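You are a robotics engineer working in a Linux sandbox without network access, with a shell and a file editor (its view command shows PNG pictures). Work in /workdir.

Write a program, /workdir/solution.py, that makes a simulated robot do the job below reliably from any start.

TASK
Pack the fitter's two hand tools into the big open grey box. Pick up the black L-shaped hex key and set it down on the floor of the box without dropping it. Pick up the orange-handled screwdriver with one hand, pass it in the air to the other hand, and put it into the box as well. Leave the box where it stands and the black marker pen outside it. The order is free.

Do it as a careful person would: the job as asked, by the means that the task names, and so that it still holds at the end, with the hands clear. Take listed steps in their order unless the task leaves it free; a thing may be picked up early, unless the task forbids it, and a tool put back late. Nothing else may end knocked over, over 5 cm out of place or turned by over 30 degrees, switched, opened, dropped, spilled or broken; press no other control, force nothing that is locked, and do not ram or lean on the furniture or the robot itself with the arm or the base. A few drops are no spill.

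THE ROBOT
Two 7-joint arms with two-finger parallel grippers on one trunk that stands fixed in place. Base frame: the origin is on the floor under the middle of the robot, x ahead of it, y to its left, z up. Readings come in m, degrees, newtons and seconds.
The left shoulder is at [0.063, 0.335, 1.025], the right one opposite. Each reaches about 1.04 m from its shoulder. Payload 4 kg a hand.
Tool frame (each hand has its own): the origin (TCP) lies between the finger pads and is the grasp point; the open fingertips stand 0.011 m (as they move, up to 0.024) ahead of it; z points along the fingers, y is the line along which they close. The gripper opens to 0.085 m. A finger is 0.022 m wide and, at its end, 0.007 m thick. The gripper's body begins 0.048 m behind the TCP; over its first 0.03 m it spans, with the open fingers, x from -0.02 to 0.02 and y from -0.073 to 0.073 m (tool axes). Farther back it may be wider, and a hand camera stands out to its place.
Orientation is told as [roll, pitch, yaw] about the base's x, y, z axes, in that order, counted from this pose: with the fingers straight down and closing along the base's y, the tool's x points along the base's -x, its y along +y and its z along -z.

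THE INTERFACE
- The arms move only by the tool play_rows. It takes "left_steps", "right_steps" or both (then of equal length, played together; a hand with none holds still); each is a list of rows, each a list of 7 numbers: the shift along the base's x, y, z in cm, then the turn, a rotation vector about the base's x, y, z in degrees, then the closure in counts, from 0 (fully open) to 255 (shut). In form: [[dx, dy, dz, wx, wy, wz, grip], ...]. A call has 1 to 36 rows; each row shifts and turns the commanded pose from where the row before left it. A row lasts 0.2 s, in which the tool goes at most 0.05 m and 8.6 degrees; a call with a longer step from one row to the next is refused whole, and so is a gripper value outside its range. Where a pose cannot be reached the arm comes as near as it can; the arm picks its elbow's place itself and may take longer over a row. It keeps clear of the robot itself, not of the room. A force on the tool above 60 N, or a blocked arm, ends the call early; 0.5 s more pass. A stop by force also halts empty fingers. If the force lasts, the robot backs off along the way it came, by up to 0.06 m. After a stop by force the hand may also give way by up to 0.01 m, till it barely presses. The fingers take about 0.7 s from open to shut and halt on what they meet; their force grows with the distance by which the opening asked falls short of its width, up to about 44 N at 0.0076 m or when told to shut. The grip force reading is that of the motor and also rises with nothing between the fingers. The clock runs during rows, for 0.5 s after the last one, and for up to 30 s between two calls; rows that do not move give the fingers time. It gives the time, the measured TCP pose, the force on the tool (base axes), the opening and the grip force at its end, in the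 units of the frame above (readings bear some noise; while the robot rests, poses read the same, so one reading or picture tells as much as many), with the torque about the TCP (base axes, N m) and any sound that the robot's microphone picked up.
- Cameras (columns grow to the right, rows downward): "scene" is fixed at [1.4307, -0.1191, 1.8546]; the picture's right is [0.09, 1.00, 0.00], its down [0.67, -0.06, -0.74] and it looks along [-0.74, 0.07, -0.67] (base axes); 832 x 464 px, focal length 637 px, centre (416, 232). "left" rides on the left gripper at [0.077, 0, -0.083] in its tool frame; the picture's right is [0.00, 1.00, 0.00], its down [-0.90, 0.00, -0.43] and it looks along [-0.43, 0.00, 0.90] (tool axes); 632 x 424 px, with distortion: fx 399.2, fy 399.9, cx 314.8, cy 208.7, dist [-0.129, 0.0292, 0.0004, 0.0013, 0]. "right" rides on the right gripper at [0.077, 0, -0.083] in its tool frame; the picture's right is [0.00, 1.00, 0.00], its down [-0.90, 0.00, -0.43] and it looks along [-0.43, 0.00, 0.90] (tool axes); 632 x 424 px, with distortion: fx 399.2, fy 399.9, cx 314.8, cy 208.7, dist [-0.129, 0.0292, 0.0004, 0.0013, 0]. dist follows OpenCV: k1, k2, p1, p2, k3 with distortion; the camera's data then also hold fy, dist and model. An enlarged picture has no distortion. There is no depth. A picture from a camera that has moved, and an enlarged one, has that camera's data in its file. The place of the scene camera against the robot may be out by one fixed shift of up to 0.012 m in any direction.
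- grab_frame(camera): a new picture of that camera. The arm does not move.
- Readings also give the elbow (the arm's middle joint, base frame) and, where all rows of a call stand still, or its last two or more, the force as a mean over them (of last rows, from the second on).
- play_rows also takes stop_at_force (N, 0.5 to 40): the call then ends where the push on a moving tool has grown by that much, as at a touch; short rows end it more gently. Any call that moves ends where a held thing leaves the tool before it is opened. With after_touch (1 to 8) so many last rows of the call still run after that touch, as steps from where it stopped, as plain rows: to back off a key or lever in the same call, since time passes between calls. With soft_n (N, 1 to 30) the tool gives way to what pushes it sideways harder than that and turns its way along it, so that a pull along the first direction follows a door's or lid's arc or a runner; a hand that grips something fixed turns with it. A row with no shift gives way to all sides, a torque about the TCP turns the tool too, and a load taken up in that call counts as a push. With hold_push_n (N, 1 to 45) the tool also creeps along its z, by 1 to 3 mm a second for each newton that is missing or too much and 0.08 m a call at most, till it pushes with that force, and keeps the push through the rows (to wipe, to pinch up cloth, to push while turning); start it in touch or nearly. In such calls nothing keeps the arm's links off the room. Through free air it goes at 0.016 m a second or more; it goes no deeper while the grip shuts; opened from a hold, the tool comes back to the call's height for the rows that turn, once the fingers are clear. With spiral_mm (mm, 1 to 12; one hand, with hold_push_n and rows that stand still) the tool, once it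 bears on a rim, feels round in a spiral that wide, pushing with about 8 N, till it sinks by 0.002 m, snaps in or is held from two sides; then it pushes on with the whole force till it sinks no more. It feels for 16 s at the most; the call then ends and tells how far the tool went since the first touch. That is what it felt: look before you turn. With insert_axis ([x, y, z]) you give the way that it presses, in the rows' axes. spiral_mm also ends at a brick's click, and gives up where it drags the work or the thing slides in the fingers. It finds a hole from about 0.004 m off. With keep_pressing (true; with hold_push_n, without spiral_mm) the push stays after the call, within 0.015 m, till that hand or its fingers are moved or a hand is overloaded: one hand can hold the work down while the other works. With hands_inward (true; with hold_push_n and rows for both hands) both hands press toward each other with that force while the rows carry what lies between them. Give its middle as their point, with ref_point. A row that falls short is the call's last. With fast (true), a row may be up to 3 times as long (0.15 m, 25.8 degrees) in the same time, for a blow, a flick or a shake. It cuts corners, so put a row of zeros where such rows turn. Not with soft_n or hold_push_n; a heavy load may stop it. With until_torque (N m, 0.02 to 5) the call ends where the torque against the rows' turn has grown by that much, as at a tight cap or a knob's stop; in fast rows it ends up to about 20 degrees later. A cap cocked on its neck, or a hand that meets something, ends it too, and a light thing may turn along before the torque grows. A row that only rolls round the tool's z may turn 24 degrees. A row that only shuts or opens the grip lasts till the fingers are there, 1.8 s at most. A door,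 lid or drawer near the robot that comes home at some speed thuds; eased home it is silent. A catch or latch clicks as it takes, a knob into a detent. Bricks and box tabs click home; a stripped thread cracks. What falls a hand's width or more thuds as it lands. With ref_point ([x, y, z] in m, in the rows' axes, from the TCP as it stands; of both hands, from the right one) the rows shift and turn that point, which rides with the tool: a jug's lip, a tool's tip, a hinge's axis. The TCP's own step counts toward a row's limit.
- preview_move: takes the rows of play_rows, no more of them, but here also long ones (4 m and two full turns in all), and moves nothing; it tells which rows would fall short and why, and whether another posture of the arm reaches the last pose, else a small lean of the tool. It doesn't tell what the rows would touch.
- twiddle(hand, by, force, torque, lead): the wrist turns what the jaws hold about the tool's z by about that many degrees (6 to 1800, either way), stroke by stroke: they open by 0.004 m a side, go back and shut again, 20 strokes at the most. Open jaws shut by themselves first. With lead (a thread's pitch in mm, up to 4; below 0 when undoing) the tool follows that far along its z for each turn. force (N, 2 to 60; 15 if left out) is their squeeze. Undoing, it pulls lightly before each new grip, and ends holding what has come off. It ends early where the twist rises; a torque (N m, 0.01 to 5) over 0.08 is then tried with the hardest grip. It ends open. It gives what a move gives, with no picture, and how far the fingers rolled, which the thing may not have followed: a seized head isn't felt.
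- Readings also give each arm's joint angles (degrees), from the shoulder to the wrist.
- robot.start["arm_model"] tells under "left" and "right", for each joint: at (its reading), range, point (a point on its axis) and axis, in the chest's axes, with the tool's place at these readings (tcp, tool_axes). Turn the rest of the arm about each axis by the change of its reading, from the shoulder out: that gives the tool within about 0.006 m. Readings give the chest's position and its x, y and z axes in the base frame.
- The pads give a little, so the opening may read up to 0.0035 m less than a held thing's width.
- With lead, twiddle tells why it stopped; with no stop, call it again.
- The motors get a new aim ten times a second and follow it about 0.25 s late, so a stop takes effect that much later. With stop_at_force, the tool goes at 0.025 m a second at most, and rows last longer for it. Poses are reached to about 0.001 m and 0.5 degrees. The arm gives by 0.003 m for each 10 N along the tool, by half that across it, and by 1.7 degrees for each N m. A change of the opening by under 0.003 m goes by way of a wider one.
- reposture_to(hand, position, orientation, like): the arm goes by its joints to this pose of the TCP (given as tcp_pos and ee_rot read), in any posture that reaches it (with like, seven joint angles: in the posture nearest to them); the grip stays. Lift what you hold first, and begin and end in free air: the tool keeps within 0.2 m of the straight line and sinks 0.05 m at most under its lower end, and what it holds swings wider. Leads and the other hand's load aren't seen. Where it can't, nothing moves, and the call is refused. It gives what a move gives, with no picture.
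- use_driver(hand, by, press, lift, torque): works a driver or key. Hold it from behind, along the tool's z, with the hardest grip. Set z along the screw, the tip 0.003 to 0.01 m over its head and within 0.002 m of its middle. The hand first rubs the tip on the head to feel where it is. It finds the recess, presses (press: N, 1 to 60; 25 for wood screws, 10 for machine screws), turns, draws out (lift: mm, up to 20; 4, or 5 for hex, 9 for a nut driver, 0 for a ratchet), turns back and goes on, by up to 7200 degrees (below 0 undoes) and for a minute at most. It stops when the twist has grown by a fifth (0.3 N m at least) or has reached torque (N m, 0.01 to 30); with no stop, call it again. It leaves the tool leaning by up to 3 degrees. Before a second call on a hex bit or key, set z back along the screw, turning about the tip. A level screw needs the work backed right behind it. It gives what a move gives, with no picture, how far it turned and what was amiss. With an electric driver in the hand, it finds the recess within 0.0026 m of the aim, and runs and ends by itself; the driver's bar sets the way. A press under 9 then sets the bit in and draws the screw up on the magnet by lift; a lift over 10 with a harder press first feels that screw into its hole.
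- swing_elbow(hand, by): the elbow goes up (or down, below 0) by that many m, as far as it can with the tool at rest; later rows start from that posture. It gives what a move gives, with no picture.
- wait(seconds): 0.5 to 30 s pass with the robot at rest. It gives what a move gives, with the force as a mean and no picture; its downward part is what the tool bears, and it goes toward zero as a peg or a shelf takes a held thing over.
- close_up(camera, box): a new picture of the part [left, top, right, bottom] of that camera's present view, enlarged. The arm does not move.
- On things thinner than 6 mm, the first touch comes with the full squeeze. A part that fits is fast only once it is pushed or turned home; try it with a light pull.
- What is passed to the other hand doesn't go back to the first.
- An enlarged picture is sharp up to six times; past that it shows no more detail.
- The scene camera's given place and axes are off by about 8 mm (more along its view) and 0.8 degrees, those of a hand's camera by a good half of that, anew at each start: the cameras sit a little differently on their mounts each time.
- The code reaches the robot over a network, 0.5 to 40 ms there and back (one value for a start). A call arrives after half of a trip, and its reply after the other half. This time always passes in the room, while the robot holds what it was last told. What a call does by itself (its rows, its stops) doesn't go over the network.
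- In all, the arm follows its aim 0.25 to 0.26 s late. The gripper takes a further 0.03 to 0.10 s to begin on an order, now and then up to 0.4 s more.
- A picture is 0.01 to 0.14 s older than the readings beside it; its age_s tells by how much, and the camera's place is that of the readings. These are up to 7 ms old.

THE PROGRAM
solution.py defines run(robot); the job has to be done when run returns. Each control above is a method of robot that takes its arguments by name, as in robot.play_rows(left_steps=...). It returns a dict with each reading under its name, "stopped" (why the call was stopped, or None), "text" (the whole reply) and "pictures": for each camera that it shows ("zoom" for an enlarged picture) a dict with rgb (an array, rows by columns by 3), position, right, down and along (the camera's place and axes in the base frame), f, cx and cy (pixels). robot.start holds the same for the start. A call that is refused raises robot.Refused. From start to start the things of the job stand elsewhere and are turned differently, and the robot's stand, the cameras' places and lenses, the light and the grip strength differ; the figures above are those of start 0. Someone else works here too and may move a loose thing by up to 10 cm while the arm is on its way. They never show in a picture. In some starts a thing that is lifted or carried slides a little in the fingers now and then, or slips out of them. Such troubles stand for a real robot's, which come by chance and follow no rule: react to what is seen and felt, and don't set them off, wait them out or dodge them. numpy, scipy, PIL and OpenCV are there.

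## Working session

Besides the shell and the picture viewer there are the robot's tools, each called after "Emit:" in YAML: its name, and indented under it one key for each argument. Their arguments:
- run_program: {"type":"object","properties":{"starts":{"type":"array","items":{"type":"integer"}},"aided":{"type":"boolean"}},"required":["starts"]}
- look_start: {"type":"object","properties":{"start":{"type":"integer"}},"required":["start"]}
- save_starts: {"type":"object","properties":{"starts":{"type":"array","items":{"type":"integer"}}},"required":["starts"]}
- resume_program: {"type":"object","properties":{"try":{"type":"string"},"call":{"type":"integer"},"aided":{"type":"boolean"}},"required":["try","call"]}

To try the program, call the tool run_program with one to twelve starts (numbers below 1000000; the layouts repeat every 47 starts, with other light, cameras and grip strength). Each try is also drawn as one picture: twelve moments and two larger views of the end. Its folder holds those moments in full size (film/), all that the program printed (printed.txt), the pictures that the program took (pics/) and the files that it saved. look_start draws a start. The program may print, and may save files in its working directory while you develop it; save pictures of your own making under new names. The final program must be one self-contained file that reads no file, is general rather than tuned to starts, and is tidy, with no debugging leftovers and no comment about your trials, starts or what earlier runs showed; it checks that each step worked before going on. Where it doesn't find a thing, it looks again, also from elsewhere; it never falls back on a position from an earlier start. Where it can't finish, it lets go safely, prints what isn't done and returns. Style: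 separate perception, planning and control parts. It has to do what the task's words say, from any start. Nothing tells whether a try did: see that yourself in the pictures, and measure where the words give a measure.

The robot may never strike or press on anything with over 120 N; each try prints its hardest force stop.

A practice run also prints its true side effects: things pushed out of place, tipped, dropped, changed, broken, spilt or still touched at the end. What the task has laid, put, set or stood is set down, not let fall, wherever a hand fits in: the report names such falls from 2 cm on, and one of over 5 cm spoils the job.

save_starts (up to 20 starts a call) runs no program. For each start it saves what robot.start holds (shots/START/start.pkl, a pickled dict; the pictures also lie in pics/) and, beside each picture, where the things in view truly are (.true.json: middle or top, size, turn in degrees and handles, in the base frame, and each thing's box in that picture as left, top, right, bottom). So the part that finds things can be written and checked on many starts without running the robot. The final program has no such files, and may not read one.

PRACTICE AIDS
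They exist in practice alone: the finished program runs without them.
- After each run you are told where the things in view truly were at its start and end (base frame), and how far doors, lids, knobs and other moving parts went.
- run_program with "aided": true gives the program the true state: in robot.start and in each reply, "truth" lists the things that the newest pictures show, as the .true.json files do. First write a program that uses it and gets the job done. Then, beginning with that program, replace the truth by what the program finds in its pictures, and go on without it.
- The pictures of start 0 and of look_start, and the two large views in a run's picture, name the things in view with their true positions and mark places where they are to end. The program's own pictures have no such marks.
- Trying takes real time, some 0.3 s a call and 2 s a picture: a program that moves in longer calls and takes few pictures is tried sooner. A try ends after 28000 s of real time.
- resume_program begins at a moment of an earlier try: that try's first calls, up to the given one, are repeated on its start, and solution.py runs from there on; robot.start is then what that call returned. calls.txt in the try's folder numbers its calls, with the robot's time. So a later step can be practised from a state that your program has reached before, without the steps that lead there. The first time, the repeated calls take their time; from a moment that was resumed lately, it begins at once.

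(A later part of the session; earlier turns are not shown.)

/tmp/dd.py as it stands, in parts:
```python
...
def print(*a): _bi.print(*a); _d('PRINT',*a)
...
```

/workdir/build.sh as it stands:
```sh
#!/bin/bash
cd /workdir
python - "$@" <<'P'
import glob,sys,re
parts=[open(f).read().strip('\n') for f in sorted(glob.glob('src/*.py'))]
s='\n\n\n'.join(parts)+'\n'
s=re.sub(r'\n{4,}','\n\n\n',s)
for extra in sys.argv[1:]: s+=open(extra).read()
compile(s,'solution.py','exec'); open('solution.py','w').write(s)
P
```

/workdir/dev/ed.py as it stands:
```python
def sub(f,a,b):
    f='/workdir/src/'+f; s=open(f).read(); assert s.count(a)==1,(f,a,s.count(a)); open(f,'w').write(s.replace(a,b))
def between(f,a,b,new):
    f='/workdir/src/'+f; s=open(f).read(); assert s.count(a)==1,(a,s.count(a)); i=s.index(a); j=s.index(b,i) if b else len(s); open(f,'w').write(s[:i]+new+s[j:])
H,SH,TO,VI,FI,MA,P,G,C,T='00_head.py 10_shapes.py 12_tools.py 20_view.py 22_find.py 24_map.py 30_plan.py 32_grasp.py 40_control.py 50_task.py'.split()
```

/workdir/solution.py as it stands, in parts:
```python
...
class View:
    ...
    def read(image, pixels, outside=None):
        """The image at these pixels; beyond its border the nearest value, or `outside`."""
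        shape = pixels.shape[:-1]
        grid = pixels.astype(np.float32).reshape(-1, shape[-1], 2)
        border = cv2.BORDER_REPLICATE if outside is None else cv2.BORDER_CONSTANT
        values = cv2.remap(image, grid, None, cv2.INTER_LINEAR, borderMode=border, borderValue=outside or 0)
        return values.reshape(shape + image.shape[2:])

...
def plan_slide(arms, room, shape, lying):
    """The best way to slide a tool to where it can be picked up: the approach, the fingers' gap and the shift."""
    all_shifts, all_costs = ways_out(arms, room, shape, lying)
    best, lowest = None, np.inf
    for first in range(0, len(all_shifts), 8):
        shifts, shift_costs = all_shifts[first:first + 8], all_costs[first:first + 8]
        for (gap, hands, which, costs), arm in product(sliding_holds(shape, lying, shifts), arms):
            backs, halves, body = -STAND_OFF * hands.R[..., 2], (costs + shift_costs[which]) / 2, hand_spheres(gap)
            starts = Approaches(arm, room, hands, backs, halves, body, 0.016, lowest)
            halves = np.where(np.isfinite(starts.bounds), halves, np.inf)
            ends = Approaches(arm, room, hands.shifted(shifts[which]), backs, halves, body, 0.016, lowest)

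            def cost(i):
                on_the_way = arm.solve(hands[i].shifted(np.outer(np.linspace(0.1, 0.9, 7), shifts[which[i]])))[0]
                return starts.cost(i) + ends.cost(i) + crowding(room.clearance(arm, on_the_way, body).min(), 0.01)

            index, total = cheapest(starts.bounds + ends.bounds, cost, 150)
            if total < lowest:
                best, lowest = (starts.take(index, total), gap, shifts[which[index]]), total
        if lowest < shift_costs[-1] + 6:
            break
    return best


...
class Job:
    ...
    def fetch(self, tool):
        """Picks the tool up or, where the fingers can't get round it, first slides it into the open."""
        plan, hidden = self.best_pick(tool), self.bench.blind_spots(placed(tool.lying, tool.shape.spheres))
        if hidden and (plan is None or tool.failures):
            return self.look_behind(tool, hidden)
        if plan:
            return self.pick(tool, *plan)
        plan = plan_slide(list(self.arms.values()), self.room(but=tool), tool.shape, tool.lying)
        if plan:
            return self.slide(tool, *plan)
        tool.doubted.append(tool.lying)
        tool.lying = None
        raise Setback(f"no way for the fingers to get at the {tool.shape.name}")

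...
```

```bash
cd /workdir; python dev/sum.py '042_*'; cat runs/042_start89/dbg.txt | cut -c1-220 | sed -n 1,140p
```

```text
042_start136: look_behind K; slide K; search K; [r2.83/l34/0.021]; pick K; still 0.59/4.9; box 0.95 0.3; put r c0.76 l34; [r0.00/l0/-0.016]; pick S; still 0.92/0.8; held 0.89/1.5/0.6; box 0.93 0.2; put l c0.43 l0; box 0.91 0.3
042_start183: look_behind K; slide K; search K; slide K; search K; [r3.60/l24/0.021]; pick K; still 0.66/0.3; box 0.95 0.3; put r c0.21 l24; [r0.00/l0/-0.016]; pick S; still 0.89/0.5; held 0.76/1.5/0.1; box 0.93 0.1; put l c0.71 l0; box 0.94 0.1
042_start42: look_behind K; slide K; search K; [r3.17/l24/0.021]; pick K; still 0.70/0.6; box 0.83 0.2; put r c0.21 l24; [r0.00/l0/-0.016]; pick S; still 0.90/0.8; held 0.78/0.8/0.1; box 0.84 0.3; put l c0.94 l10; box 0.82 0.3
042_start89: look_behind K; slide K; search K; slide K; search K; [r3.64/l12/0.027]; pick K; still 0.64/2.5; !!#79 tstopped in row 4 (right hand): the held thing left the tool; the commanded pose is now the measured one; !hex key slipped out of the right hand.; search K; [r4.19/l12/0.027]; pick K; still 0.62/4.0; box 0.97 0.3; put r c1.66 l16; [r0.00/l0/-0.016]; pick S; still 0.92/1.5; held 0.91/6.3/-1.5; box 0.94 0.3; put l c0.51 l12; box 0.93 0.2
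 > locate_box 
   #1 grab_frame {'camera': 'scene'}
   < find_box S([0.7375 0.1464 0.8   ] yaw 173.3 z1 sc 1.00) 2.8s err mm [ -2.5 -11.6   0. ] true yaw 173.0 tilt 0
   #2 t6.0 play r n16 f p[ 0.4202 -0.5024  1.1212] gap 0.0849 F[0.0, -0.1, 0.5] q[ -6  12  26  80  -6  89 121] 
   #3 t12.4 play l n29 f p[0.6686 0.1563 1.2563] gap 0.0849 F[-0.1, 0.6, -0.5] q[ 36  26  34  45 -12  80 -10] 
   #4 grab_frame {'camera': 'left'}
   cal left 2 [ 0.0038  0.0005 -0.0009  0.0003  0.0019  0.0013]
   < find_box S([0.7394 0.1566 0.8   ] yaw 173.4 z1 sc 0.99) 1.7s err mm [-0.6 -1.4  0. ] true yaw 173.0 tilt 0
 RSS 166 MB cpu 5 s
 > survey 
   #5 t16.8 play l n10 f p[0.4854 0.0996 1.1119] gap 0.0849 F[0.9, -0.7, 0.3] q[ 67   9  34  92  10  60 -37] 
   #6 grab_frame {'camera': 'left'}
   cal left 3 [ 0.0038  0.0006 -0.0009  0.0005  0.0021  0.0013]
   #7 t21.2 play l n16 f p[0.4189 0.5019 1.1177] gap 0.0849 F[0.3, 0.0, 0.1] q[ 12  14  50  82 -10  89  37] 
   #8 t25.4 play r n17 f p[ 0.446  -0.0963  1.1135] gap 0.0849 F[0.5, 0.9, -0.4] q[ 73   4  33  96  15  62 -45] 
   #9 grab_frame {'camera': 'right'}
   cal right 2 [ 0.0024  0.0012 -0.0056  0.0006 -0.0025 -0.0045]
   #10 t29.0 play r n12 f p[ 0.4458 -0.4025  1.1098] gap 0.0849 F[-0.2, 0.1, -0.6] q[ 50 -15  52 108  12  56  -1] 
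   #11 t30.4 swin r n0 f p[ 0.4462 -0.402   1.1097] gap 0.0849 F[-0.3, -0.1, 0.6] q[ 33 -10  41 107   4  55   7] 
   #12 grab_frame {'camera': 'right'}
   cal right 3 [ 0.0023  0.0013 -0.0056  0.0009 -0.0017 -0.0045]
   #13 t33.8 play r n11 f p[ 0.6884 -0.3985  1.1117] gap 0.0849 F[-0.3, 0.2, -1.3] q[ 13  28  38  67 -27  66  24] 
   #14 grab_frame {'camera': 'right'}
   cal right 4 [ 0.0024  0.0012 -0.0055  0.0005 -0.0023 -0.0045]
   #15 t37.4 play r n12 f p[ 0.6845 -0.121   1.1135] gap 0.0849 F[0.6, 0.1, 0.1] q[ 42  34  40  58 -17  69 -10] 
   #16 grab_frame {'camera': 'right'}
   cal right 5 [ 0.0024  0.0012 -0.0055  0.0006 -0.0026 -0.0044]
   #17 t40.4 play r n9 f p[ 0.5457 -0.2493  1.1097] gap 0.0849 F[-0.8, 0.7, -0.3] q[50  8 44 94 -2 55 -7] 
   #18 grab_frame {'camera': 'right'}
   cal right 6 [ 0.0023  0.0012 -0.0055  0.0009 -0.002  -0.0046]
   SEEN hex key [0.0, 0.0, 0.0, 0.83, 1.0, 0.0] S([ 0.8641 -0.0782  0.8025] yaw -32.4 z-1 sc 0.65) err mm [-0.5 -0.3  0.5] true yaw 148.0 tilt 0
   SEEN screwdriver [0.69, 0.87, 0.86, 0.0, 0.0, 0.86] S([ 0.5864 -0.1922  0.8121] yaw 65.1 z1 sc 0.93) err mm [ 0.4 -0.2 -2.9] true yaw 65.0 tilt 0
 RSS 245 MB cpu 21 s
 > best_pick hex key
 > look_behind hex key
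   #19 t56.2 play r n14 f p[ 0.8495 -0.1228  1.0077] gap 0.0849 F[0.4, 0.3, -0.8] q[ 26  55  31  37 -22  60  -9] 
   #20 t57.4 swin r n0 f p[ 0.8493 -0.1237  1.0078] gap 0.0849 F[-0.1, -0.5, 0.3] q[ 24  54  23  37 -14  58 -12] 
   #21 grab_frame {'camera': 'right'}
   #22 t59.2 play r n5 f p[ 0.8778 -0.1399  0.9976] gap 0.0849 F[-0.4, -0.8, -0.8] q[ 23  53  22  45 -14  45 -10] 
   #23 grab_frame {'camera': 'right'}
   #24 t61.4 play r n6 f p[ 0.8194 -0.1298  1.0114] gap 0.0849 F[0.7, -0.1, -0.2] q[ 23  55  22  32 -13  70 -12] 
   #25 grab_frame {'camera': 'right'}
   #26 t63.4 play r n5 f p[ 0.8675 -0.1698  1.005 ] gap 0.0849 F[0.3, 0.2, -0.7] q[ 19  55  21  35 -14  59  -9] 
   #27 grab_frame {'camera': 'right'}
   SEEN hex key [1.0, 1.0, 1.0, 1.0] S([ 0.8659 -0.0793  0.8025] yaw -32.2 z-1 sc 1.79) err mm [ 1.5 -1.2  0.5] true yaw 148.0 tilt 0
 RSS 281 MB cpu 25 s
 > best_pick hex key
 > slide hex key
   #28 t69.0 play r n1 f p[ 0.8674 -0.1695  1.0047] gap 0.0201 F[-0.4, 0.3, 0.4] q[ 19  55  21  35 -14  59  -9] 
   #29 t73.7 play r n19 f p[ 0.8036 -0.088   0.9187] gap 0.0201 F[-1.5, -0.4, 0.2] q[  39   62   44   41  -22   62 -126] 
   #30 t75.5 swin r n0 f p[ 0.8036 -0.0881  0.9187] gap 0.0201 F[0.2, -0.3, -0.1] q[  32   60   21   41    2   60 -135] 
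   #31 t76.8 play r n1 f p[ 0.8036 -0.0881  0.9189] gap 0.085 F[-0.5, 0.8, 0.0] q[  32   59   21   41    2   60 -135] 
   #32 grab_frame {'camera': 'right'}
   SEEN hex key [1.0] S([ 0.8639 -0.0789  0.8025] yaw -32.0 z-1 sc 0.57) err mm [-0.4 -0.8  0.5] true yaw 148.0 tilt 0
   #33 t78.9 play r n1 f p[ 0.8036 -0.0882  0.9187] gap 0.0 F[0.7, -0.3, 0.7] q[  32   60   21   41    2   60 -135] 
   #34 t80.0 play r n3 f p[ 0.801  -0.0885  0.9182] gap 0.0 F[0.3, 0.5, 1.0] q[  32   59   21   42    2   59 -135] 
   #35 t84.3 play r n7 f5 p[ 0.8418 -0.1037  0.8367] gap 0.0 F[0.2, 0.3, -0.1] q[  28   69   20   35    1   56 -134] 
   #36 t87.2 play r n12 f3 p[ 0.8464 -0.1043  0.8273] gap 0.0 F[-0.1, -0.4, 3.5] q[  28   70   20   33    1   56 -135] 
   #37 t88.7 play r n5 f p[ 0.8464 -0.1043  0.8273] gap 0.0 F[-0.8, -0.3, 2.9] q[  28   70   20   33    1   56 -135] 
   #38 t90.2 play r n5 f p[ 0.8465 -0.1043  0.8273] gap 0.0 F[1.0, -0.7, 3.1] q[  28   70   20   33    1   56 -135] 
   #39 t91.7 play r n5 f p[ 0.8465 -0.1043  0.8273] gap 0.0 F[0.7, -0.5, 4.6] q[  28   70   20   34    1   56 -135] 
   #40 t93.2 play r n5 f p[ 0.8466 -0.1043  0.8257] gap 0.0 F[0.4, -0.2, 3.7] q[  28   71   20   33    1   56 -135] 
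   #41 t94.7 play r n5 f p[ 0.8469 -0.1041  0.8256] gap 0.0 F[0.4, -0.4, 5.4] q[  28   71   20   33    1   56 -135] 
   #42 t97.8 play r n13 f12 p[ 0.7998 -0.0871  0.8254] gap 0.0 F[1.3, 0.4, 4.4] q[  33   64   20   50    4   48 -139] 
   #43 t100.6 play r n11 f p[ 0.7548 -0.0711  0.9135] gap 0.0 F[-0.6, -0.4, -0.2] q[  37   54   21   55    4   54 -139] 
 RSS 281 MB cpu 27 s
 > search hex key
   #44 t101.7 play r n1 f p[ 0.7548 -0.0713  0.9131] gap 0.02 F[-0.5, -0.3, 0.0] q[  37   54   21   55    4   54 -139] 
   #45 t106.1 play r n18 f p[ 0.7735 -0.0941  1.1044] gap 0.02 F[-0.1, -0.6, 0.3] q[ 20  42  -6  43  16  65 -27] 
   #46 t107.4 play r n1 f p[ 0.7739 -0.0941  1.1032] gap 0.0849 F[-0.5, -0.1, -0.2] q[ 20  42  -6  43  16  65 -27] 
   #47 grab_frame {'camera': 'right'}
   SEEN hex key [1.0] S([ 0.8106 -0.0581  0.8025] yaw -28.2 z-1 sc 0.57) err mm [ 0.7 -0.9  0.5] true yaw 152.0 tilt 0
   SEEN hex key [1.0] S([ 0.8106 -0.0581  0.8025] yaw -28.2 z-1 sc 0.57) err mm [ 0.7 -0.9  0.5] true yaw 152.0 tilt 0
 RSS 281 MB cpu 29 s
 > best_pick hex key
 > slide hex key
   #48 t117.0 play r n20 f p[ 0.4205 -0.5002  1.1222] gap 0.0849 F[0.0, -0.6, -0.1] q[-20  11   6  80  -1  89 -34] 
   #49 t118.3 play l n1 f p[0.4195 0.5016 1.1181] gap 0.0198 F[0.2, 0.3, 0.3] q[ 12  14  50  82 -11  90  38] 
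   #50 t121.9 play l n13 f p[0.687  0.2628 1.0737] gap 0.0198 F[0.6, 0.4, 0.0] q[44 38 50 66 -5 66 -6] 
   #51 t123.5 swin l n0 f p[0.6867 0.2631 1.074 ] gap 0.0198 F[0.6, -0.1, -0.5] q[ 33  34  25  65  14  66 -18] 
   #52 t127.0 play l n15 f p[ 0.73   -0.0748  0.905 ] gap 0.0198 F[0.0, 0.5, 0.5] q[ 54  54  27  66  13  30 -53] 
   #53 t128.2 swin l n0 f p[ 0.7302 -0.0753  0.9055] gap 0.0198 F[-0.5, -0.6, -0.7] q[ 51  54  20  66  23  32 -59] 
   #54 grab_frame {'camera': 'left'}
   SEEN hex key [1.0] S([ 0.8092 -0.0586  0.8025] yaw -28.2 z-1 sc 0.57) err mm [-0.7 -1.4  0.5] true yaw 152.0 tilt 0
   #55 t129.7 play l n1 f p[ 0.73   -0.0752  0.9052] gap 0.0001 F[0.0, 0.1, 0.2] q[ 51  54  20  66  23  32 -59] 
   #56 t130.8 play l n3 f p[ 0.7253 -0.0793  0.9018] gap 0.0001 F[0.8, -0.5, -0.2] q[ 52  54  21  66  23  31 -60] 
   #57 t134.9 play l n7 f5 p[ 0.7906 -0.0791  0.8371] gap 0.0001 F[0.0, -0.4, -0.1] q[ 45  65  18  53  21  31 -57] 
   #58 t137.6 play l n12 f3 p[ 0.7921 -0.0771  0.8298] gap 0.0001 F[0.1, -0.2, 1.2] q[ 45  66  18  52  21  31 -57] stopped in row 11 (left hand): TOUCH; 
   #59 t139.1 play l n5 f p[ 0.7909 -0.0789  0.8297] gap 0.0001 F[-0.2, 0.8, 2.3] q[ 45  66  18  52  21  31 -57] 
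   #60 t140.6 play l n5 f p[ 0.7909 -0.0789  0.8297] gap 0.0001 F[-1.1, 0.9, 3.1] q[ 45  66  18  52  21  31 -57] 
   #61 t142.1 play l n5 f p[ 0.7909 -0.0789  0.8297] gap 0.0001 F[-0.4, 0.5, 4.7] q[ 45  66  18  52  21  31 -57] 
   #62 t143.6 play l n5 f p[ 0.7908 -0.0789  0.8297] gap 0.0001 F[-1.8, 0.3, 5.1] q[ 45  66  18  53  21  31 -57] 
   #63 t145.1 play l n5 f p[ 0.7909 -0.0789  0.8297] gap 0.0001 F[-1.3, 0.5, 6.4] q[ 45  66  18  53  21  31 -57] 
   #64 t148.2 play l n13 f12 p[ 0.7441 -0.079   0.8298] gap 0.0001 F[2.1, 0.4, 5.4] q[ 51  62  23  65  22  25 -63] 
   #65 t150.9 play l n11 f p[ 0.6732 -0.0787  0.8984] gap 0.0001 F[0.8, -0.4, 0.8] q[ 59  50  26  77  23  27 -65] 
 RSS 281 MB cpu 34 s
 > search hex key
   #66 t154.7 play l n14 f p[0.6872 0.1884 1.054 ] gap 0.0001 F[-0.7, 0.2, 1.0] q[ 35  32  20  70  14  58 -39] 
   #67 t158.0 play l n14 f p[0.4189 0.5006 1.1221] gap 0.0001 F[0.4, -0.9, 0.7] q[-6 12 24 80 -4 89  0] 
   #68 t162.7 play r n20 f p[ 0.754  -0.0802  1.1126] gap 0.0849 F[-1.0, 0.1, 0.3] q[ 23  48  -4  26  14  83 -24] 
   #69 grab_frame {'camera': 'right'}
   SEEN hex key [1.0] S([ 0.755  -0.0571  0.8025] yaw -27.8 z-1 sc 0.57) err mm [ 0.3 -0.6  0.5] true yaw 152.0 tilt 0
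   SEEN hex key [1.0] S([ 0.755  -0.0571  0.8025] yaw -27.8 z-1 sc 0.57) err mm [ 0.3 -0.6  0.5] true yaw 152.0 tilt 0
 RSS 281 MB cpu 35 s
 > best_pick hex key
 < best_pick A(right c3.64 [ 0.7424 -0.0809  0.8262] lean 12 q[  15   57    0   38   -9   77 -131]) (0, 0.027, 0) 1.0s 
 > pick hex key
   #70 t169.6 play r n21 f p[ 0.732  -0.0985  0.9238] gap 0.0849 F[-0.3, 0.1, 0.3] q[  16   57    2   39  -10   76 -131] 
   #71 grab_frame {'camera': 'right'}
   SEEN hex key [1.0] S([ 0.7548 -0.057   0.8025] yaw -27.9 z-1 sc 0.57) err mm [ 0.  -0.6  0.5] true yaw 152.0 tilt 0
   #72 t171.6 play r n1 f p[ 0.7321 -0.0983  0.9243] gap 0.0195 F[0.3, -0.1, -0.1] q[  16   57    2   39  -10   76 -131] 
   #73 t172.7 play r n3 f p[ 0.7338 -0.0983  0.9233] gap 0.0195 F[0.0, 0.4, 0.4] q[  16   57    2   38  -11   77 -131] 
   #74 t176.9 play r n7 f5 p[ 0.7395 -0.0825  0.8324] gap 0.0195 F[0.1, 0.7, 0.4] q[  17   63    2   43  -12   67 -130] 
   #75 t179.8 play r n11 f3 p[ 0.7422 -0.0816  0.8261] gap 0.0195 F[-0.5, -0.3, 1.5] q[  17   64    2   41  -11   67 -130] stopped in row 11 (right hand): TOUCH;
   #76 t181.3 play r n5 f p[ 0.7419 -0.0821  0.8261] gap 0.0195 F[0.1, 1.0, 3.0] q[  17   64    2   42  -11   67 -130] 
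   #77 grab_frame {'camera': 'right'}
   STILL S([ 0.7539 -0.0593  0.8025] yaw -27.6 z-1 sc 0.64) apart 2.5 err mm [-0.7 -2.7  0.5] true yaw 152.0 tilt 0
   #78 t182.6 play r n1 f p[ 0.7419 -0.0825  0.8258] gap 0.0056 F[-0.1, 0.0, 2.5] q[  17   64    2   42  -11   67 -130] 
   #79 t184.2 play r n4 f p[ 0.7422 -0.0812  0.8311] gap 0.0 F[-0.4, -0.1, -0.4] q[  17   63    2   41  -11   68 -130] stopped in row 4 (right hand): the held thing left the tool; the commanded pose is now the measured o
   #80 t185.1 play r n1 f p[ 0.7422 -0.0812  0.8312] gap 0.0199 F[0.3, 0.1, -0.2] q[  17   63    2   41  -11   68 -130] 
 RSS 281 MB cpu 37 s
 PRINT Setback: the hex key slipped out of the right hand.
 > search hex key
   #81 t190.1 play r n21 f p[ 0.7487 -0.0774  1.112 ] gap 0.0199 F[-0.1, 1.0, 0.2] q[ 23  47  -6  28  15  82 -25] 
   #82 t191.4 play r n1 f p[ 0.7487 -0.0774  1.1125] gap 0.0855 F[0.4, 0.3, -0.2] q[ 23  47  -6  28  15  82 -25] 
   #83 grab_frame {'camera': 'right'}
   SEEN hex key [1.0] S([ 0.7562 -0.0563  0.8025] yaw -28.2 z-1 sc 0.57) err mm [ 0.3 -1.   0.5] true yaw 152.0 tilt 0
   SEEN hex key [1.0] S([ 0.7562 -0.0563  0.8025] yaw -28.2 z-1 sc 0.57) err mm [ 0.3 -1.   0.5] true yaw 152.0 tilt 0
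 RSS 281 MB cpu 39 s
 > best_pick hex key
 < best_pick A(right c4.19 [ 0.7435 -0.08    0.8262] lean 12 q[  15   57    0   38   -9   77 -132]) (0, 0.027, 0) 1.3s 
 > pick hex key
   #84 t198.9 play r n21 f p[ 0.7336 -0.0977  0.9221] gap 0.0855 F[0.4, 0.1, 0.1] q[  16   57    1   38  -10   77 -132] 
   #85 grab_frame {'camera': 'right'}
   SEEN hex key [1.0] S([ 0.7561 -0.0553  0.8025] yaw -27.5 z-1 sc 0.57) err mm [0.6 0.3 0.5] true yaw 152.0 tilt 0
   #86 t200.9 play r n1 f p[ 0.7332 -0.0974  0.9223] gap 0.0201 F[0.9, -0.4, 1.4] q[  16   57    1   38  -10   77 -132] 
   #87 t202.0 play r n3 f p[ 0.735  -0.0974  0.9253] gap 0.0201 F[-0.4, -0.6, -0.2] q[  15   57    1   37  -10   78 -131] 
   #88 t206.3 play r n7 f5 p[ 0.743  -0.0817  0.8338] gap 0.0201 F[-0.2, -0.3, 0.1] q[  16   64    1   41  -10   68 -130] 
   #89 t209.1 play r n12 f3 p[ 0.743  -0.0795  0.826 ] gap 0.0201 F[-0.9, -0.5, 0.1] q[  17   64    1   41  -11   67 -130] stopped in row 12 (right hand): TOUCH;
   #90 t210.6 play r n5 f p[ 0.7432 -0.0795  0.826 ] gap 0.0201 F[-0.4, 0.4, 2.1] q[  17   64    1   42  -10   66 -130] 
```

View /workdir/runs/042_start89/film.png

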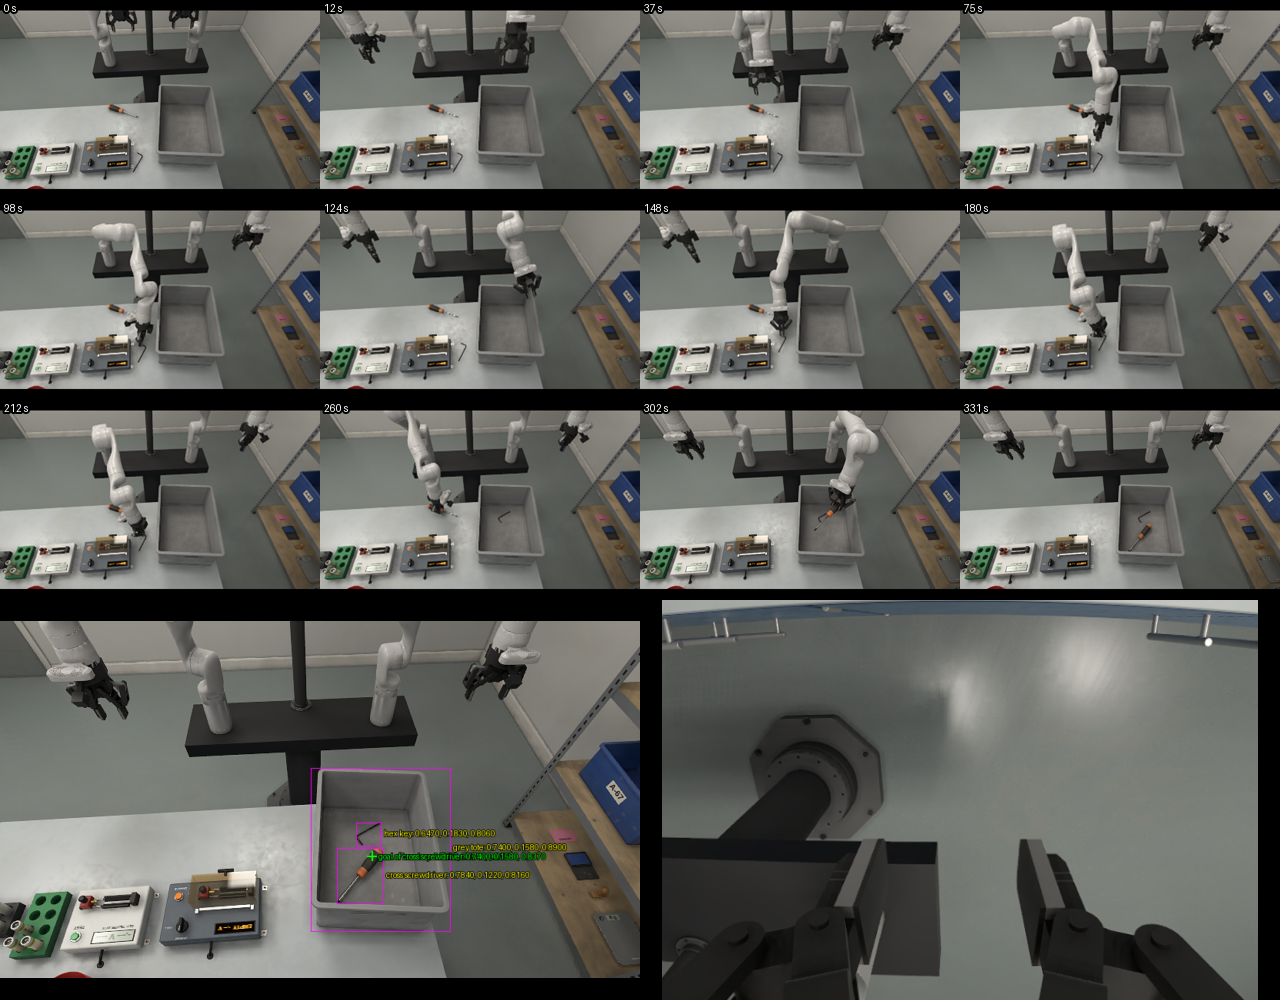

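```bash
cd /workdir; cat dev/t_slide.py; echo ------; cat dev/t_tight.py; ls runs | tr '\n' ' '
```

```text
exec(open('/workdir/dev/lib.py').read())
import sys
for d in [d for a in sys.argv[1:] for d in sorted(glob.glob('/workdir/runs/'+a))]:
    try: start,L=load_run(d)
    except Exception: continue
    out=[]; rel={}; last=None; totes=set(); fmax=0
    for n,(name,k,r,st) in enumerate(L):
        for t in r.get('truth') or []:
            if t['name']=='grey tote': totes.add((*t['centre'][:2],t['yaw']))
        for h in HANDS: fmax=max(fmax,np.linalg.norm(r[h+'_wrist_force']))
        if name!='grab_frame' or k['camera']=='scene': continue
        h=k['camera']; T=tposes(r['truth'] or [])
        if st and st[-1]=='pick' and rpose(r,h).p[2]<.86:
            for nm in ('key','sd'):
                if nm in T and np.linalg.norm(T[nm].p[:2]-rpose(r,h).p[:2])<.07: rel[nm]=(rpose(r,h).inverse()@T[nm]); last=nm
        if st and st[-1]=='put_down':
            m=n
            while not (L[m][2][h+'_finger_gap']>L[m-1][2][h+'_finger_gap']+.008 and rpose(L[m][2],h).p[2]<.87): m-=1
            if last in T:
                now=rpose(L[m][2],h).inverse()@T[last]
                out.append(f"{last} x {1000*now.p[0]:.0f} y {1000*now.p[1]:.0f}"+(f" (pick {1000*rel[last].p[0]:.0f},{1000*rel[last].p[1]:.0f}) g{L[m-3][2][h+'_finger_gap']}" if last=='key' else ''))
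    print(d.split('/')[-1],'; '.join(out),'| F %.0f'%fmax,totes if len(totes)>1 else '')
------
exec(open('/workdir/dev/t_plan.py').read().split("if __name__")[0])
from multiprocessing import Pool
which=sys.argv[1]; shape={'key':KEY,'sd':DRIVER}[which]; oshape={'key':DRIVER,'sd':KEY}[which]; oth={'key':'sd','sd':'key'}[which]
def job(i):
    D,TT=survey(i); P={k:Pose.flat(*TT[k]['centre'][:2],0.8,np.radians(TT[k]['yaw'])) for k in TT}; T=truth_poses(P); M=load_map(i)
    A={h:Arm(D['start'],h) for h in HANDS}; room=Room(M,T['tote'],[placed(T[oth],oshape.spheres)])
    rng=np.random.default_rng(i); out=[]
    while len(out)<25:
        p=Pose.flat(rng.uniform(M.front+.01,.8),rng.uniform(-.5,.1),BENCH_Z+shape.height,rng.uniform(-np.pi,np.pi))
        if which=='key': p=Pose(p.p,p.R*(1,-1,-1))
        S=placed(p,shape.spheres); g=room.gaps(S).min()
        if not .005<g<.03 or box_distance(T['tote'],S[:,:3],BOX_RIM_OUT).min()<0 or p.out(shape.middle)[0]<M.front+.01: continue
        plans=[plan_pick(A[h],room,shape,p,lambda h,g:0) for h in HANDS]; plans=[x for x in plans if x]
        b=min(plans,key=lambda x:x[0].cost) if plans else None
        out.append((i,g,b and b[0].cost,p.p[:2].round(3),round(np.degrees(p.yaw)),M.distance(S[:,:3]).min().round(3),box_distance(T['tote'],S[:,:3],BOX_RIM_OUT).min().round(3)))
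    return out
R=sum(Pool(os.cpu_count()).map(job,range(20)),[])
bad=[r for r in R if r[2] is None]; print(len(R),'none',len(bad),'cost>5',sum(1 for r in R if r[2] and r[2]>5))
for r in bad[:25]: print(r[0],'gap %.3f'%r[1],*r[3:])
019_start10 019_start17 019_start19 019_start48 019_start49 019_start55 019_start58 019_start61 019_start62 019_start63 020_start12 020_start18 020_start4 020_start55 020_start58 020_start61 020_start62 020_start63 021_start58 021_start61 021_start62 022_start61 023_start61 024_start61 025_start20 025_start21 025_start22 025_start23 025_start24 025_start25 025_start26 025_start27 025_start28 026_start24 026_start28 026_start63 026_start71 027_start1 027_start13 027_start20 027_start22 027_start3 027_start5 027_start6 027_start9 028_start101 028_start102 028_start104 028_start106 028_start108 028_start109 028_start110 028_start122 028_start75 028_start94 028_start96 028_start98 029_start98 030_start108 030_start110 030_start122 030_start75 031_start142 031_start144 031_start146 031_start147 031_start150 031_start152 031_start153 031_start154 032_start149 032_start152 032_start155 032_start156 032_start158 032_start159 032_start160 032_start168 033_start157 033_start161 033_start162 033_start163 033_start164 033_start165 033_start166 033_start167 034_start29 034_start30 034_start31 034_start32 034_start33 034_start34 035_start126 035_start32 035_start79 036_start126 036_start173 036_start32 036_start79 037_start165 037_start220 037_start267 038_start122 038_start157 038_start165 038_start220 038_start267 038_start314 039_start35 039_start36 039_start37 039_start38 039_start39 039_start40 040_start41 040_start42 040_start43 040_start44 040_start45 040_start46 041_start42 041_start89 042_start136 042_start183 042_start42 042_start89 
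```

```bash
cd /workdir; (time timeout 560 python dev/t_mc.py key dev/src_038) 2>&1 | tail -6;
```

```text
    raise self._value
FileNotFoundError: [Errno 2] No such file or directory: '/workdir/runs/034_start29/log.pkl'

real	0m14.694s
user	0m25.021s
sys	0m0.611s
```

```bash
cd /workdir; (time timeout 280 python dev/t_mc.py sd) 2>&1 | tail -6; (time timeout 280 python dev/t_mc.py sd dev/src_038) 2>&1 | tail -6;
```

```text
    raise self._value
FileNotFoundError: [Errno 2] No such file or directory: '/workdir/runs/034_start29/log.pkl'

real	0m54.689s
user	1m28.532s
sys	0m8.055s
    raise self._value
FileNotFoundError: [Errno 2] No such file or directory: '/workdir/runs/034_start29/log.pkl'

real	0m36.242s
user	0m55.935s
sys	0m7.360s
```

```bash
cd /workdir; sed -i 's/034_start29 034_start30 034_start31 034_start33 034_start34/032_start149 032_start152 032_start155 032_start158 032_start159/' dev/t_mc.py; (time timeout 280 python dev/t_mc.py key) 2>&1 | tail -6;  (time timeout 280 python dev/t_mc.py key dev/src_038) 2>&1 | tail -6;
```

```text
Counter({'P': 185, 'sP': 13, 'X': 11, 'sX': 1}) max time 9
[(1, 7), (1, 15), (2, 9), (2, 10), (2, 11), (2, 12), (2, 13), (4, 9), (5, 1), (9, 4), (9, 7), (11, 10)]

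real	1m10.497s
user	2m13.060s
sys	0m2.558s
Counter({'P': 185, 'X': 15, 'sP': 9, 'ssP': 1}) max time 2
[(1, 3), (1, 7), (1, 15), (2, 9), (2, 10), (2, 11), (2, 12), (2, 13), (4, 9), (4, 14), (5, 1), (9, 4), (9, 7), (11, 10), (13, 6)]

real	0m22.270s
user	0m38.906s
sys	0m0.679s
```

```bash
cd /workdir; (time timeout 280 python dev/t_mc.py sd) 2>&1 | tail -6; (time timeout 280 python dev/t_mc.py sd dev/src_038) 2>&1 | tail -6;
```

```text
Counter({'P': 198, 'X': 6, 'sP': 6}) max time 18
[(1, 5), (2, 12), (2, 14), (4, 6), (4, 12), (13, 10)]

real	1m10.213s
user	1m52.525s
sys	0m9.873s
Counter({'P': 198, 'X': 6, 'sP': 6}) max time 10
[(1, 5), (2, 12), (2, 14), (4, 6), (4, 12), (13, 10)]

real	0m54.457s
user	1m23.455s
sys	0m10.687s
```

```bash
cd /workdir; cat >> dev/t_mc.py <<'EOF'
for r in R:
    if not r[2].endswith('P'): print(r[0],r[1],r[2],'gap %.0f'%(1000*r[4]),r[5],r[6:])
EOF
sed -i 's/g,S\[0,:2\].round(3)))/g,p.out(shape.middle)[:2].round(3),round(np.degrees(p.yaw)),"box %.0f"%(1000*box_distance(box,S[:,:3],BOX_RIM_OUT).min()),"map %.0f"%(1000*M.distance(S[:,:3]).min())))/' dev/t_mc.py; python dev/t_mc.py key | tail -12; python dev/t_mc.py sd | tail -6
```

```text
1 7 X gap 18 [ 0.862 -0.001] (105, 'box 66', 'map 21')
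1 15 X gap 8 [ 0.887 -0.097] (31, 'box 198', 'map 10')
2 9 X gap 12 [ 0.88  -0.329] (51, 'box 418', 'map 15')
2 10 X gap 18 [ 0.869 -0.04 ] (86, 'box 125', 'map 21')
2 11 X gap 22 [ 0.888 -0.265] (62, 'box 353', 'map 24')
2 12 sX gap 23 [0.765 0.029] (-119, 'box 33', 'map 25')
2 13 X gap 16 [0.745 0.03 ] (-53, 'box 31', 'map 18')
4 9 X gap 25 [ 0.858 -0.116] (-62, 'box 106', 'map 27')
5 1 X gap 18 [ 0.846 -0.016] (6, 'box 12', 'map 31')
9 4 X gap 20 [ 0.853 -0.003] (-78, 'box 20', 'map 23')
9 7 X gap 17 [0.885 0.007] (-71, 'box 11', 'map 39')
11 10 X gap 15 [ 0.805 -0.037] (159, 'box 9', 'map 28')
1 5 X gap 15 [ 0.876 -0.07 ] (105, 'box 58', 'map 18')
2 12 X gap 11 [ 0.861 -0.023] (-62, 'box 102', 'map 14')
2 14 X gap 10 [0.881 0.082] (-102, 'box 38', 'map 13')
4 6 X gap 18 [ 0.829 -0.052] (-62, 'box 21', 'map 33')
4 12 X gap 15 [ 0.858 -0.099] (-87, 'box 66', 'map 18')
13 10 X gap 8 [ 0.799 -0.016] (-6, 'box 14', 'map 101')
```

```bash
cd /workdir; cat > /tmp/e.py <<'EOF'
exec(open('/workdir/dev/ed.py').read())
sub(G,'''    """The best way to slide a tool to where it can be picked up: the approach, the fingers' gap and the shift."""
''','''    """The best way to slide a tool to where it can be picked up: the approach, the fingers' gap and the shift.

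    The shifts are tried in batches, best first, till a good way is found. Returns None if there is none at all.
    """
''')
sub(T,"plan_slide(list(self.arms.values())","plan_slide(list(self.arms.values())")
EOF
python /tmp/e.py; ./build.sh; awk 'length>120' solution.py | wc -l; wc -l solution.py; python -c "import ast;ast.parse(open('solution.py').read())"; python -m pyflakes solution.py 2>&1 | head; rm -rf dev/src_043; cp -r src dev/src_043
```

```text
0
2110 solution.py
python3.13: No module named pyflakes
```

Emit:
run_program:
  starts: [1066,1058,1050,1062,1076,1071,1073,1079]

```text
start 1066: the program ran to its end; ended at 275 s after 103 calls; force stops 0; side effects: none; picture: runs/043_start1066/film.png
truly, at the start (base frame, m): hex key middle [0.566, -0.289, 0.802], turned 154.0 degrees; grey tote middle [0.8, 0.188, 0.89], turned 0.0 degrees; cross screwdriver middle [0.751, -0.284, 0.815], turned 87.0 degrees
truly, at the end (base frame, m): hex key middle [0.81, 0.177, 0.806], turned 180.0 degrees; grey tote middle [0.8, 0.188, 0.89], turned 0.0 degrees; cross screwdriver middle [0.76, 0.23, 0.816], turned 26.0 degrees
truly, parts that move: orange charge button slides from 0 (shut) to 3 (open) mm: -0 at the start, -0 to -0 on the way, -0 at the end; red charger probe slides from 0 (shut) to 13 (open) mm: 0 at the start, 0 to 0 on the way, 0 at the end; amber charger hood turns from 0 (shut) to 80 (open) degrees: -0 at the start, -0 to -0 on the way, -0 at the end; red tester probe slides from 0 (shut) to 13 (open) mm: 0 at the start, 0 to 0 on the way, 0 at the end; black charge dial turns from 0 (shut) to 90 (open) degrees: 0 at the start, 0 to 0 on the way, 0 at the end; green test button slides from 0 (shut) to 3 (open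) mm: -0 at the start, -0 to -0 on the way, -0 at the end; tester contact pin slides from 0 (shut) to 4 (open) mm: -0 at the start, -0 to -0 on the way, -0 at the end; charger contact pin slides from 0 (shut) to 4 (open) mm: -0 at the start, -0 to -0 on the way, -0 at the end
The hex key is packed.
The screwdriver is packed.

start 1058: the program ran to its end; ended at 270 s after 112 calls; force stops 0; side effects: none; picture: runs/043_start1058/film.png
truly, at the start (base frame, m): hex key middle [0.571, -0.299, 0.802], turned -81.0 degrees; grey tote middle [0.692, 0.15, 0.89], turned 0.0 degrees; cross screwdriver middle [0.653, -0.04, 0.815], turned -177.0 degrees
truly, at the end (base frame, m): hex key middle [0.675, 0.152, 0.806], turned 30.0 degrees; grey tote middle [0.692, 0.15, 0.89], turned 0.0 degrees; cross screwdriver middle [0.642, 0.195, 0.817], turned 32.0 degrees
truly, parts that move: amber charger hood turns from 0 (shut) to 80 (open) degrees: -0 at the start, -0 to -0 on the way, -0 at the end; red charger probe slides from 0 (shut) to 13 (open) mm: 0 at the start, 0 to 0 on the way, 0 at the end; orange charge button slides from 0 (shut) to 3 (open) mm: -0 at the start, -0 to -0 on the way, -0 at the end; black charge dial turns from 0 (shut) to 90 (open) degrees: 0 at the start, 0 to 0 on the way, 0 at the end; tester contact pin slides from 0 (shut) to 4 (open) mm: -0 at the start, -0 to -0 on the way, -0 at the end; red tester probe slides from 0 (shut) to 13 (open) mm: 0 at the start, 0 to 0 on the way, 0 at the end; green test button slides from 0 (shut) to 3 (open) mm: -0 at the start, -0 to -0 on the way, -0 at the end; charger contact pin slides from 0 (shut) to 4 (open) mm: -0 at the start, -0 to -0 on the way, -0 at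 the end
Setback: the hex key isn't between the fingers.
The hex key is packed.
The screwdriver is packed.

start 1050: the program ran to its end; ended at 246 s after 105 calls; force stops 0; side effects: none; picture: runs/043_start1050/film.png
truly, at the start (base frame, m): hex key middle [0.696, -0.261, 0.802], turned 68.0 degrees; grey tote middle [0.766, 0.085, 0.89], turned 90.0 degrees; cross screwdriver middle [0.498, -0.308, 0.815], turned -83.0 degrees
truly, at the end (base frame, m): hex key middle [0.775, 0.129, 0.806], turned 60.0 degrees; grey tote middle [0.766, 0.085, 0.89], turned 90.0 degrees; cross screwdriver middle [0.816, 0.035, 0.816], turned 56.0 degrees
truly, parts that move: amber charger hood turns from 0 (shut) to 80 (open) degrees: -0 at the start, -0 to -0 on the way, -0 at the end; red charger probe slides from 0 (shut) to 13 (open) mm: 0 at the start, 0 to 0 on the way, 0 at the end; orange charge button slides from 0 (shut) to 3 (open) mm: -0 at the start, -0 to -0 on the way, -0 at the end; black charge dial turns from 0 (shut) to 90 (open) degrees: 0 at the start, 0 to 0 on the way, 0 at the end; tester contact pin slides from 0 (shut) to 4 (open) mm: -0 at the start, -0 to -0 on the way, -0 at the end; red tester probe slides from 0 (shut) to 13 (open) mm: 0 at the start, 0 to 0 on the way, 0 at the end; charger contact pin slides from 0 (shut) to 4 (open) mm: -0 at the start, -0 to -0 on the way, -0 at the end; green test button slides from 0 (shut) to 3 (open) mm: -0 at the start, -0 to -0 on the way, -0 at the end
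The hex key is packed.
The screwdriver is packed.

start 1062: the program ran to its end; ended at 196 s after 82 calls; force stops 0; side effects: none; picture: runs/043_start1062/film.png
truly, at the start (base frame, m): hex key middle [0.755, -0.12, 0.802], turned -102.0 degrees; grey tote middle [0.716, 0.219, 0.89], turned 9.0 degrees; cross screwdriver middle [0.633, -0.256, 0.815], turned 18.0 degrees
truly, at the end (base frame, m): hex key middle [0.669, 0.247, 0.806], turned -59.0 degrees; grey tote middle [0.716, 0.219, 0.89], turned 9.0 degrees; cross screwdriver middle [0.766, 0.225, 0.816], turned 72.0 degrees
truly, parts that move: orange charge button slides from 0 (shut) to 3 (open) mm: -0 at the start, -0 to -0 on the way, -0 at the end; red charger probe slides from 0 (shut) to 13 (open) mm: 0 at the start, 0 to 0 on the way, 0 at the end; amber charger hood turns from 0 (shut) to 80 (open) degrees: -0 at the start, -0 to -0 on the way, -0 at the end; black charge dial turns from 0 (shut) to 90 (open) degrees: 0 at the start, 0 to 0 on the way, 0 at the end; tester contact pin slides from 0 (shut) to 4 (open) mm: -0 at the start, -0 to -0 on the way, -0 at the end; red tester probe slides from 0 (shut) to 13 (open) mm: 0 at the start, 0 to 0 on the way, 0 at the end; green test button slides from 0 (shut) to 3 (open) mm: -0 at the start, -0 to -0 on the way, -0 at the end; charger contact pin slides from 0 (shut) to 4 (open) mm: -0 at the start, -0 to -0 on the way, -0 at the end
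The hex key is packed.
The screwdriver is packed.

start 1076: the program ran to its end; ended at 319 s after 132 calls; force stops 0; side effects: none; picture: runs/043_start1076/film.png
truly, at the start (base frame, m): hex key middle [0.894, -0.115, 0.802], turned 148.0 degrees; grey tote middle [0.74, 0.158, 0.89], turned 173.0 degrees; cross screwdriver middle [0.586, -0.192, 0.815], turned 65.0 degrees
truly, at the end (base frame, m): hex key middle [0.737, 0.142, 0.806], turned 135.0 degrees; grey tote middle [0.74, 0.158, 0.89], turned 173.0 degrees; cross screwdriver middle [0.69, 0.117, 0.816], turned -33.0 degrees
truly, parts that move: orange charge button slides from 0 (shut) to 3 (open) mm: -0 at the start, -0 to -0 on the way, -0 at the end; red charger probe slides from 0 (shut) to 13 (open) mm: 0 at the start, 0 to 0 on the way, 0 at the end; amber charger hood turns from 0 (shut) to 80 (open) degrees: -0 at the start, -0 to -0 on the way, -0 at the end; red tester probe slides from 0 (shut) to 13 (open) mm: 0 at the start, 0 to 0 on the way, 0 at the end; black charge dial turns from 0 (shut) to 90 (open) degrees: 0 at the start, 0 to 0 on the way, 0 at the end; green test button slides from 0 (shut) to 3 (open) mm: -0 at the start, -0 to -0 on the way, -0 at the end; tester contact pin slides from 0 (shut) to 4 (open) mm: -0 at the start, -0 to -0 on the way, -0 at the end; charger contact pin slides from 0 (shut) to 4 (open) mm: -0 at the start, -0 to -0 on the way, -0 at the end
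The hex key is packed.
The screwdriver is packed.

start 1071: the program ran to its end; ended at 193 s after 78 calls; force stops 0; side effects: none; picture: runs/043_start1071/film.png
truly, at the start (base frame, m): hex key middle [0.679, -0.14, 0.802], turned -93.0 degrees; grey tote middle [0.701, 0.251, 0.89], turned -92.0 degrees; cross screwdriver middle [0.629, -0.309, 0.815], turned -171.0 degrees
truly, at the end (base frame, m): hex key middle [0.707, 0.269, 0.806], turned -45.0 degrees; grey tote middle [0.701, 0.251, 0.89], turned -92.0 degrees; cross screwdriver middle [0.66, 0.236, 0.817], turned 120.0 degrees
truly, parts that move: amber charger hood turns from 0 (shut) to 80 (open) degrees: -0 at the start, -0 to -0 on the way, -0 at the end; red charger probe slides from 0 (shut) to 13 (open) mm: 0 at the start, 0 to 0 on the way, 0 at the end; orange charge button slides from 0 (shut) to 3 (open) mm: -0 at the start, -0 to -0 on the way, -0 at the end; black charge dial turns from 0 (shut) to 90 (open) degrees: 0 at the start, 0 to 0 on the way, 0 at the end; tester contact pin slides from 0 (shut) to 4 (open) mm: -0 at the start, -0 to -0 on the way, -0 at the end; red tester probe slides from 0 (shut) to 13 (open) mm: 0 at the start, 0 to 0 on the way, 0 at the end; green test button slides from 0 (shut) to 3 (open) mm: -0 at the start, -0 to -0 on the way, -0 at the end; charger contact pin slides from 0 (shut) to 4 (open) mm: -0 at the start, -0 to -0 on the way, -0 at the end
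The hex key is packed.
The screwdriver is packed.

start 1073: the program ran to its end; ended at 247 s after 99 calls; force stops 0; side effects: none; picture: runs/043_start1073/film.png
truly, at the start (base frame, m): hex key middle [0.529, -0.118, 0.802], turned -17.0 degrees; grey tote middle [0.75, 0.21, 0.89], turned 0.0 degrees; cross screwdriver middle [0.645, -0.287, 0.815], turned -37.0 degrees
truly, at the end (base frame, m): hex key middle [0.769, 0.21, 0.806], turned -135.0 degrees; grey tote middle [0.75, 0.21, 0.89], turned 0.0 degrees; cross screwdriver middle [0.701, 0.24, 0.817], turned 49.0 degrees; red tester probe middle [0.772, -0.52, 0.856], slid to 0.0 (shut 0.0, open 0.013)
truly, parts that move: red tester probe slides from 0 (shut) to 13 (open) mm: 0 at the start, 0 to 0 on the way, 0 at the end; amber charger hood turns from 0 (shut) to 80 (open) degrees: -0 at the start, -0 to -0 on the way, -0 at the end; red charger probe slides from 0 (shut) to 13 (open) mm: 0 at the start, 0 to 0 on the way, 0 at the end; orange charge button slides from 0 (shut) to 3 (open) mm: -0 at the start, -0 to -0 on the way, -0 at the end; black charge dial turns from 0 (shut) to 90 (open) degrees: 0 at the start, 0 to 0 on the way, 0 at the end; green test button slides from 0 (shut) to 3 (open) mm: -0 at the start, -0 to -0 on the way, -0 at the end; tester contact pin slides from 0 (shut) to 4 (open) mm: -0 at the start, -0 to -0 on the way, -0 at the end; charger contact pin slides from 0 (shut) to 4 (open) mm: -0 at the start, -0 to -0 on the way, -0 at the end
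Setback: the hex key slipped out of the left hand.
The hex key is packed.
The screwdriver is packed.

start 1079: the program ran to its end; ended at 197 s after 78 calls; force stops 0; side effects: none; picture: runs/043_start1079/film.png
truly, at the start (base frame, m): hex key middle [0.638, -0.048, 0.802], turned -70.0 degrees; grey tote middle [0.728, 0.21, 0.89], turned 172.0 degrees; cross screwdriver middle [0.577, -0.152, 0.815], turned -179.0 degrees
truly, at the end (base frame, m): hex key middle [0.718, 0.224, 0.806], turned 3.0 degrees; grey tote middle [0.728, 0.21, 0.89], turned 172.0 degrees; cross screwdriver middle [0.636, 0.217, 0.817], turned -130.0 degrees
truly, parts that move: amber charger hood turns from 0 (shut) to 80 (open) degrees: -0 at the start, -0 to -0 on the way, -0 at the end; red charger probe slides from 0 (shut) to 13 (open) mm: 0 at the start, 0 to 0 on the way, 0 at the end; tester contact pin slides from 0 (shut) to 4 (open) mm: -0 at the start, -0 to -0 on the way, -0 at the end; red tester probe slides from 0 (shut) to 13 (open) mm: 0 at the start, 0 to 0 on the way, 0 at the end; orange charge button slides from 0 (shut) to 3 (open) mm: -0 at the start, -0 to -0 on the way, -0 at the end; black charge dial turns from 0 (shut) to 90 (open) degrees: 0 at the start, 0 to 0 on the way, 0 at the end; green test button slides from 0 (shut) to 3 (open) mm: -0 at the start, -0 to -0 on the way, -0 at the end; charger contact pin slides from 0 (shut) to 4 (open) mm: -0 at the start, -0 to -0 on the way, -0 at the end
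The hex key is packed.
The screwdriver is packed.
```

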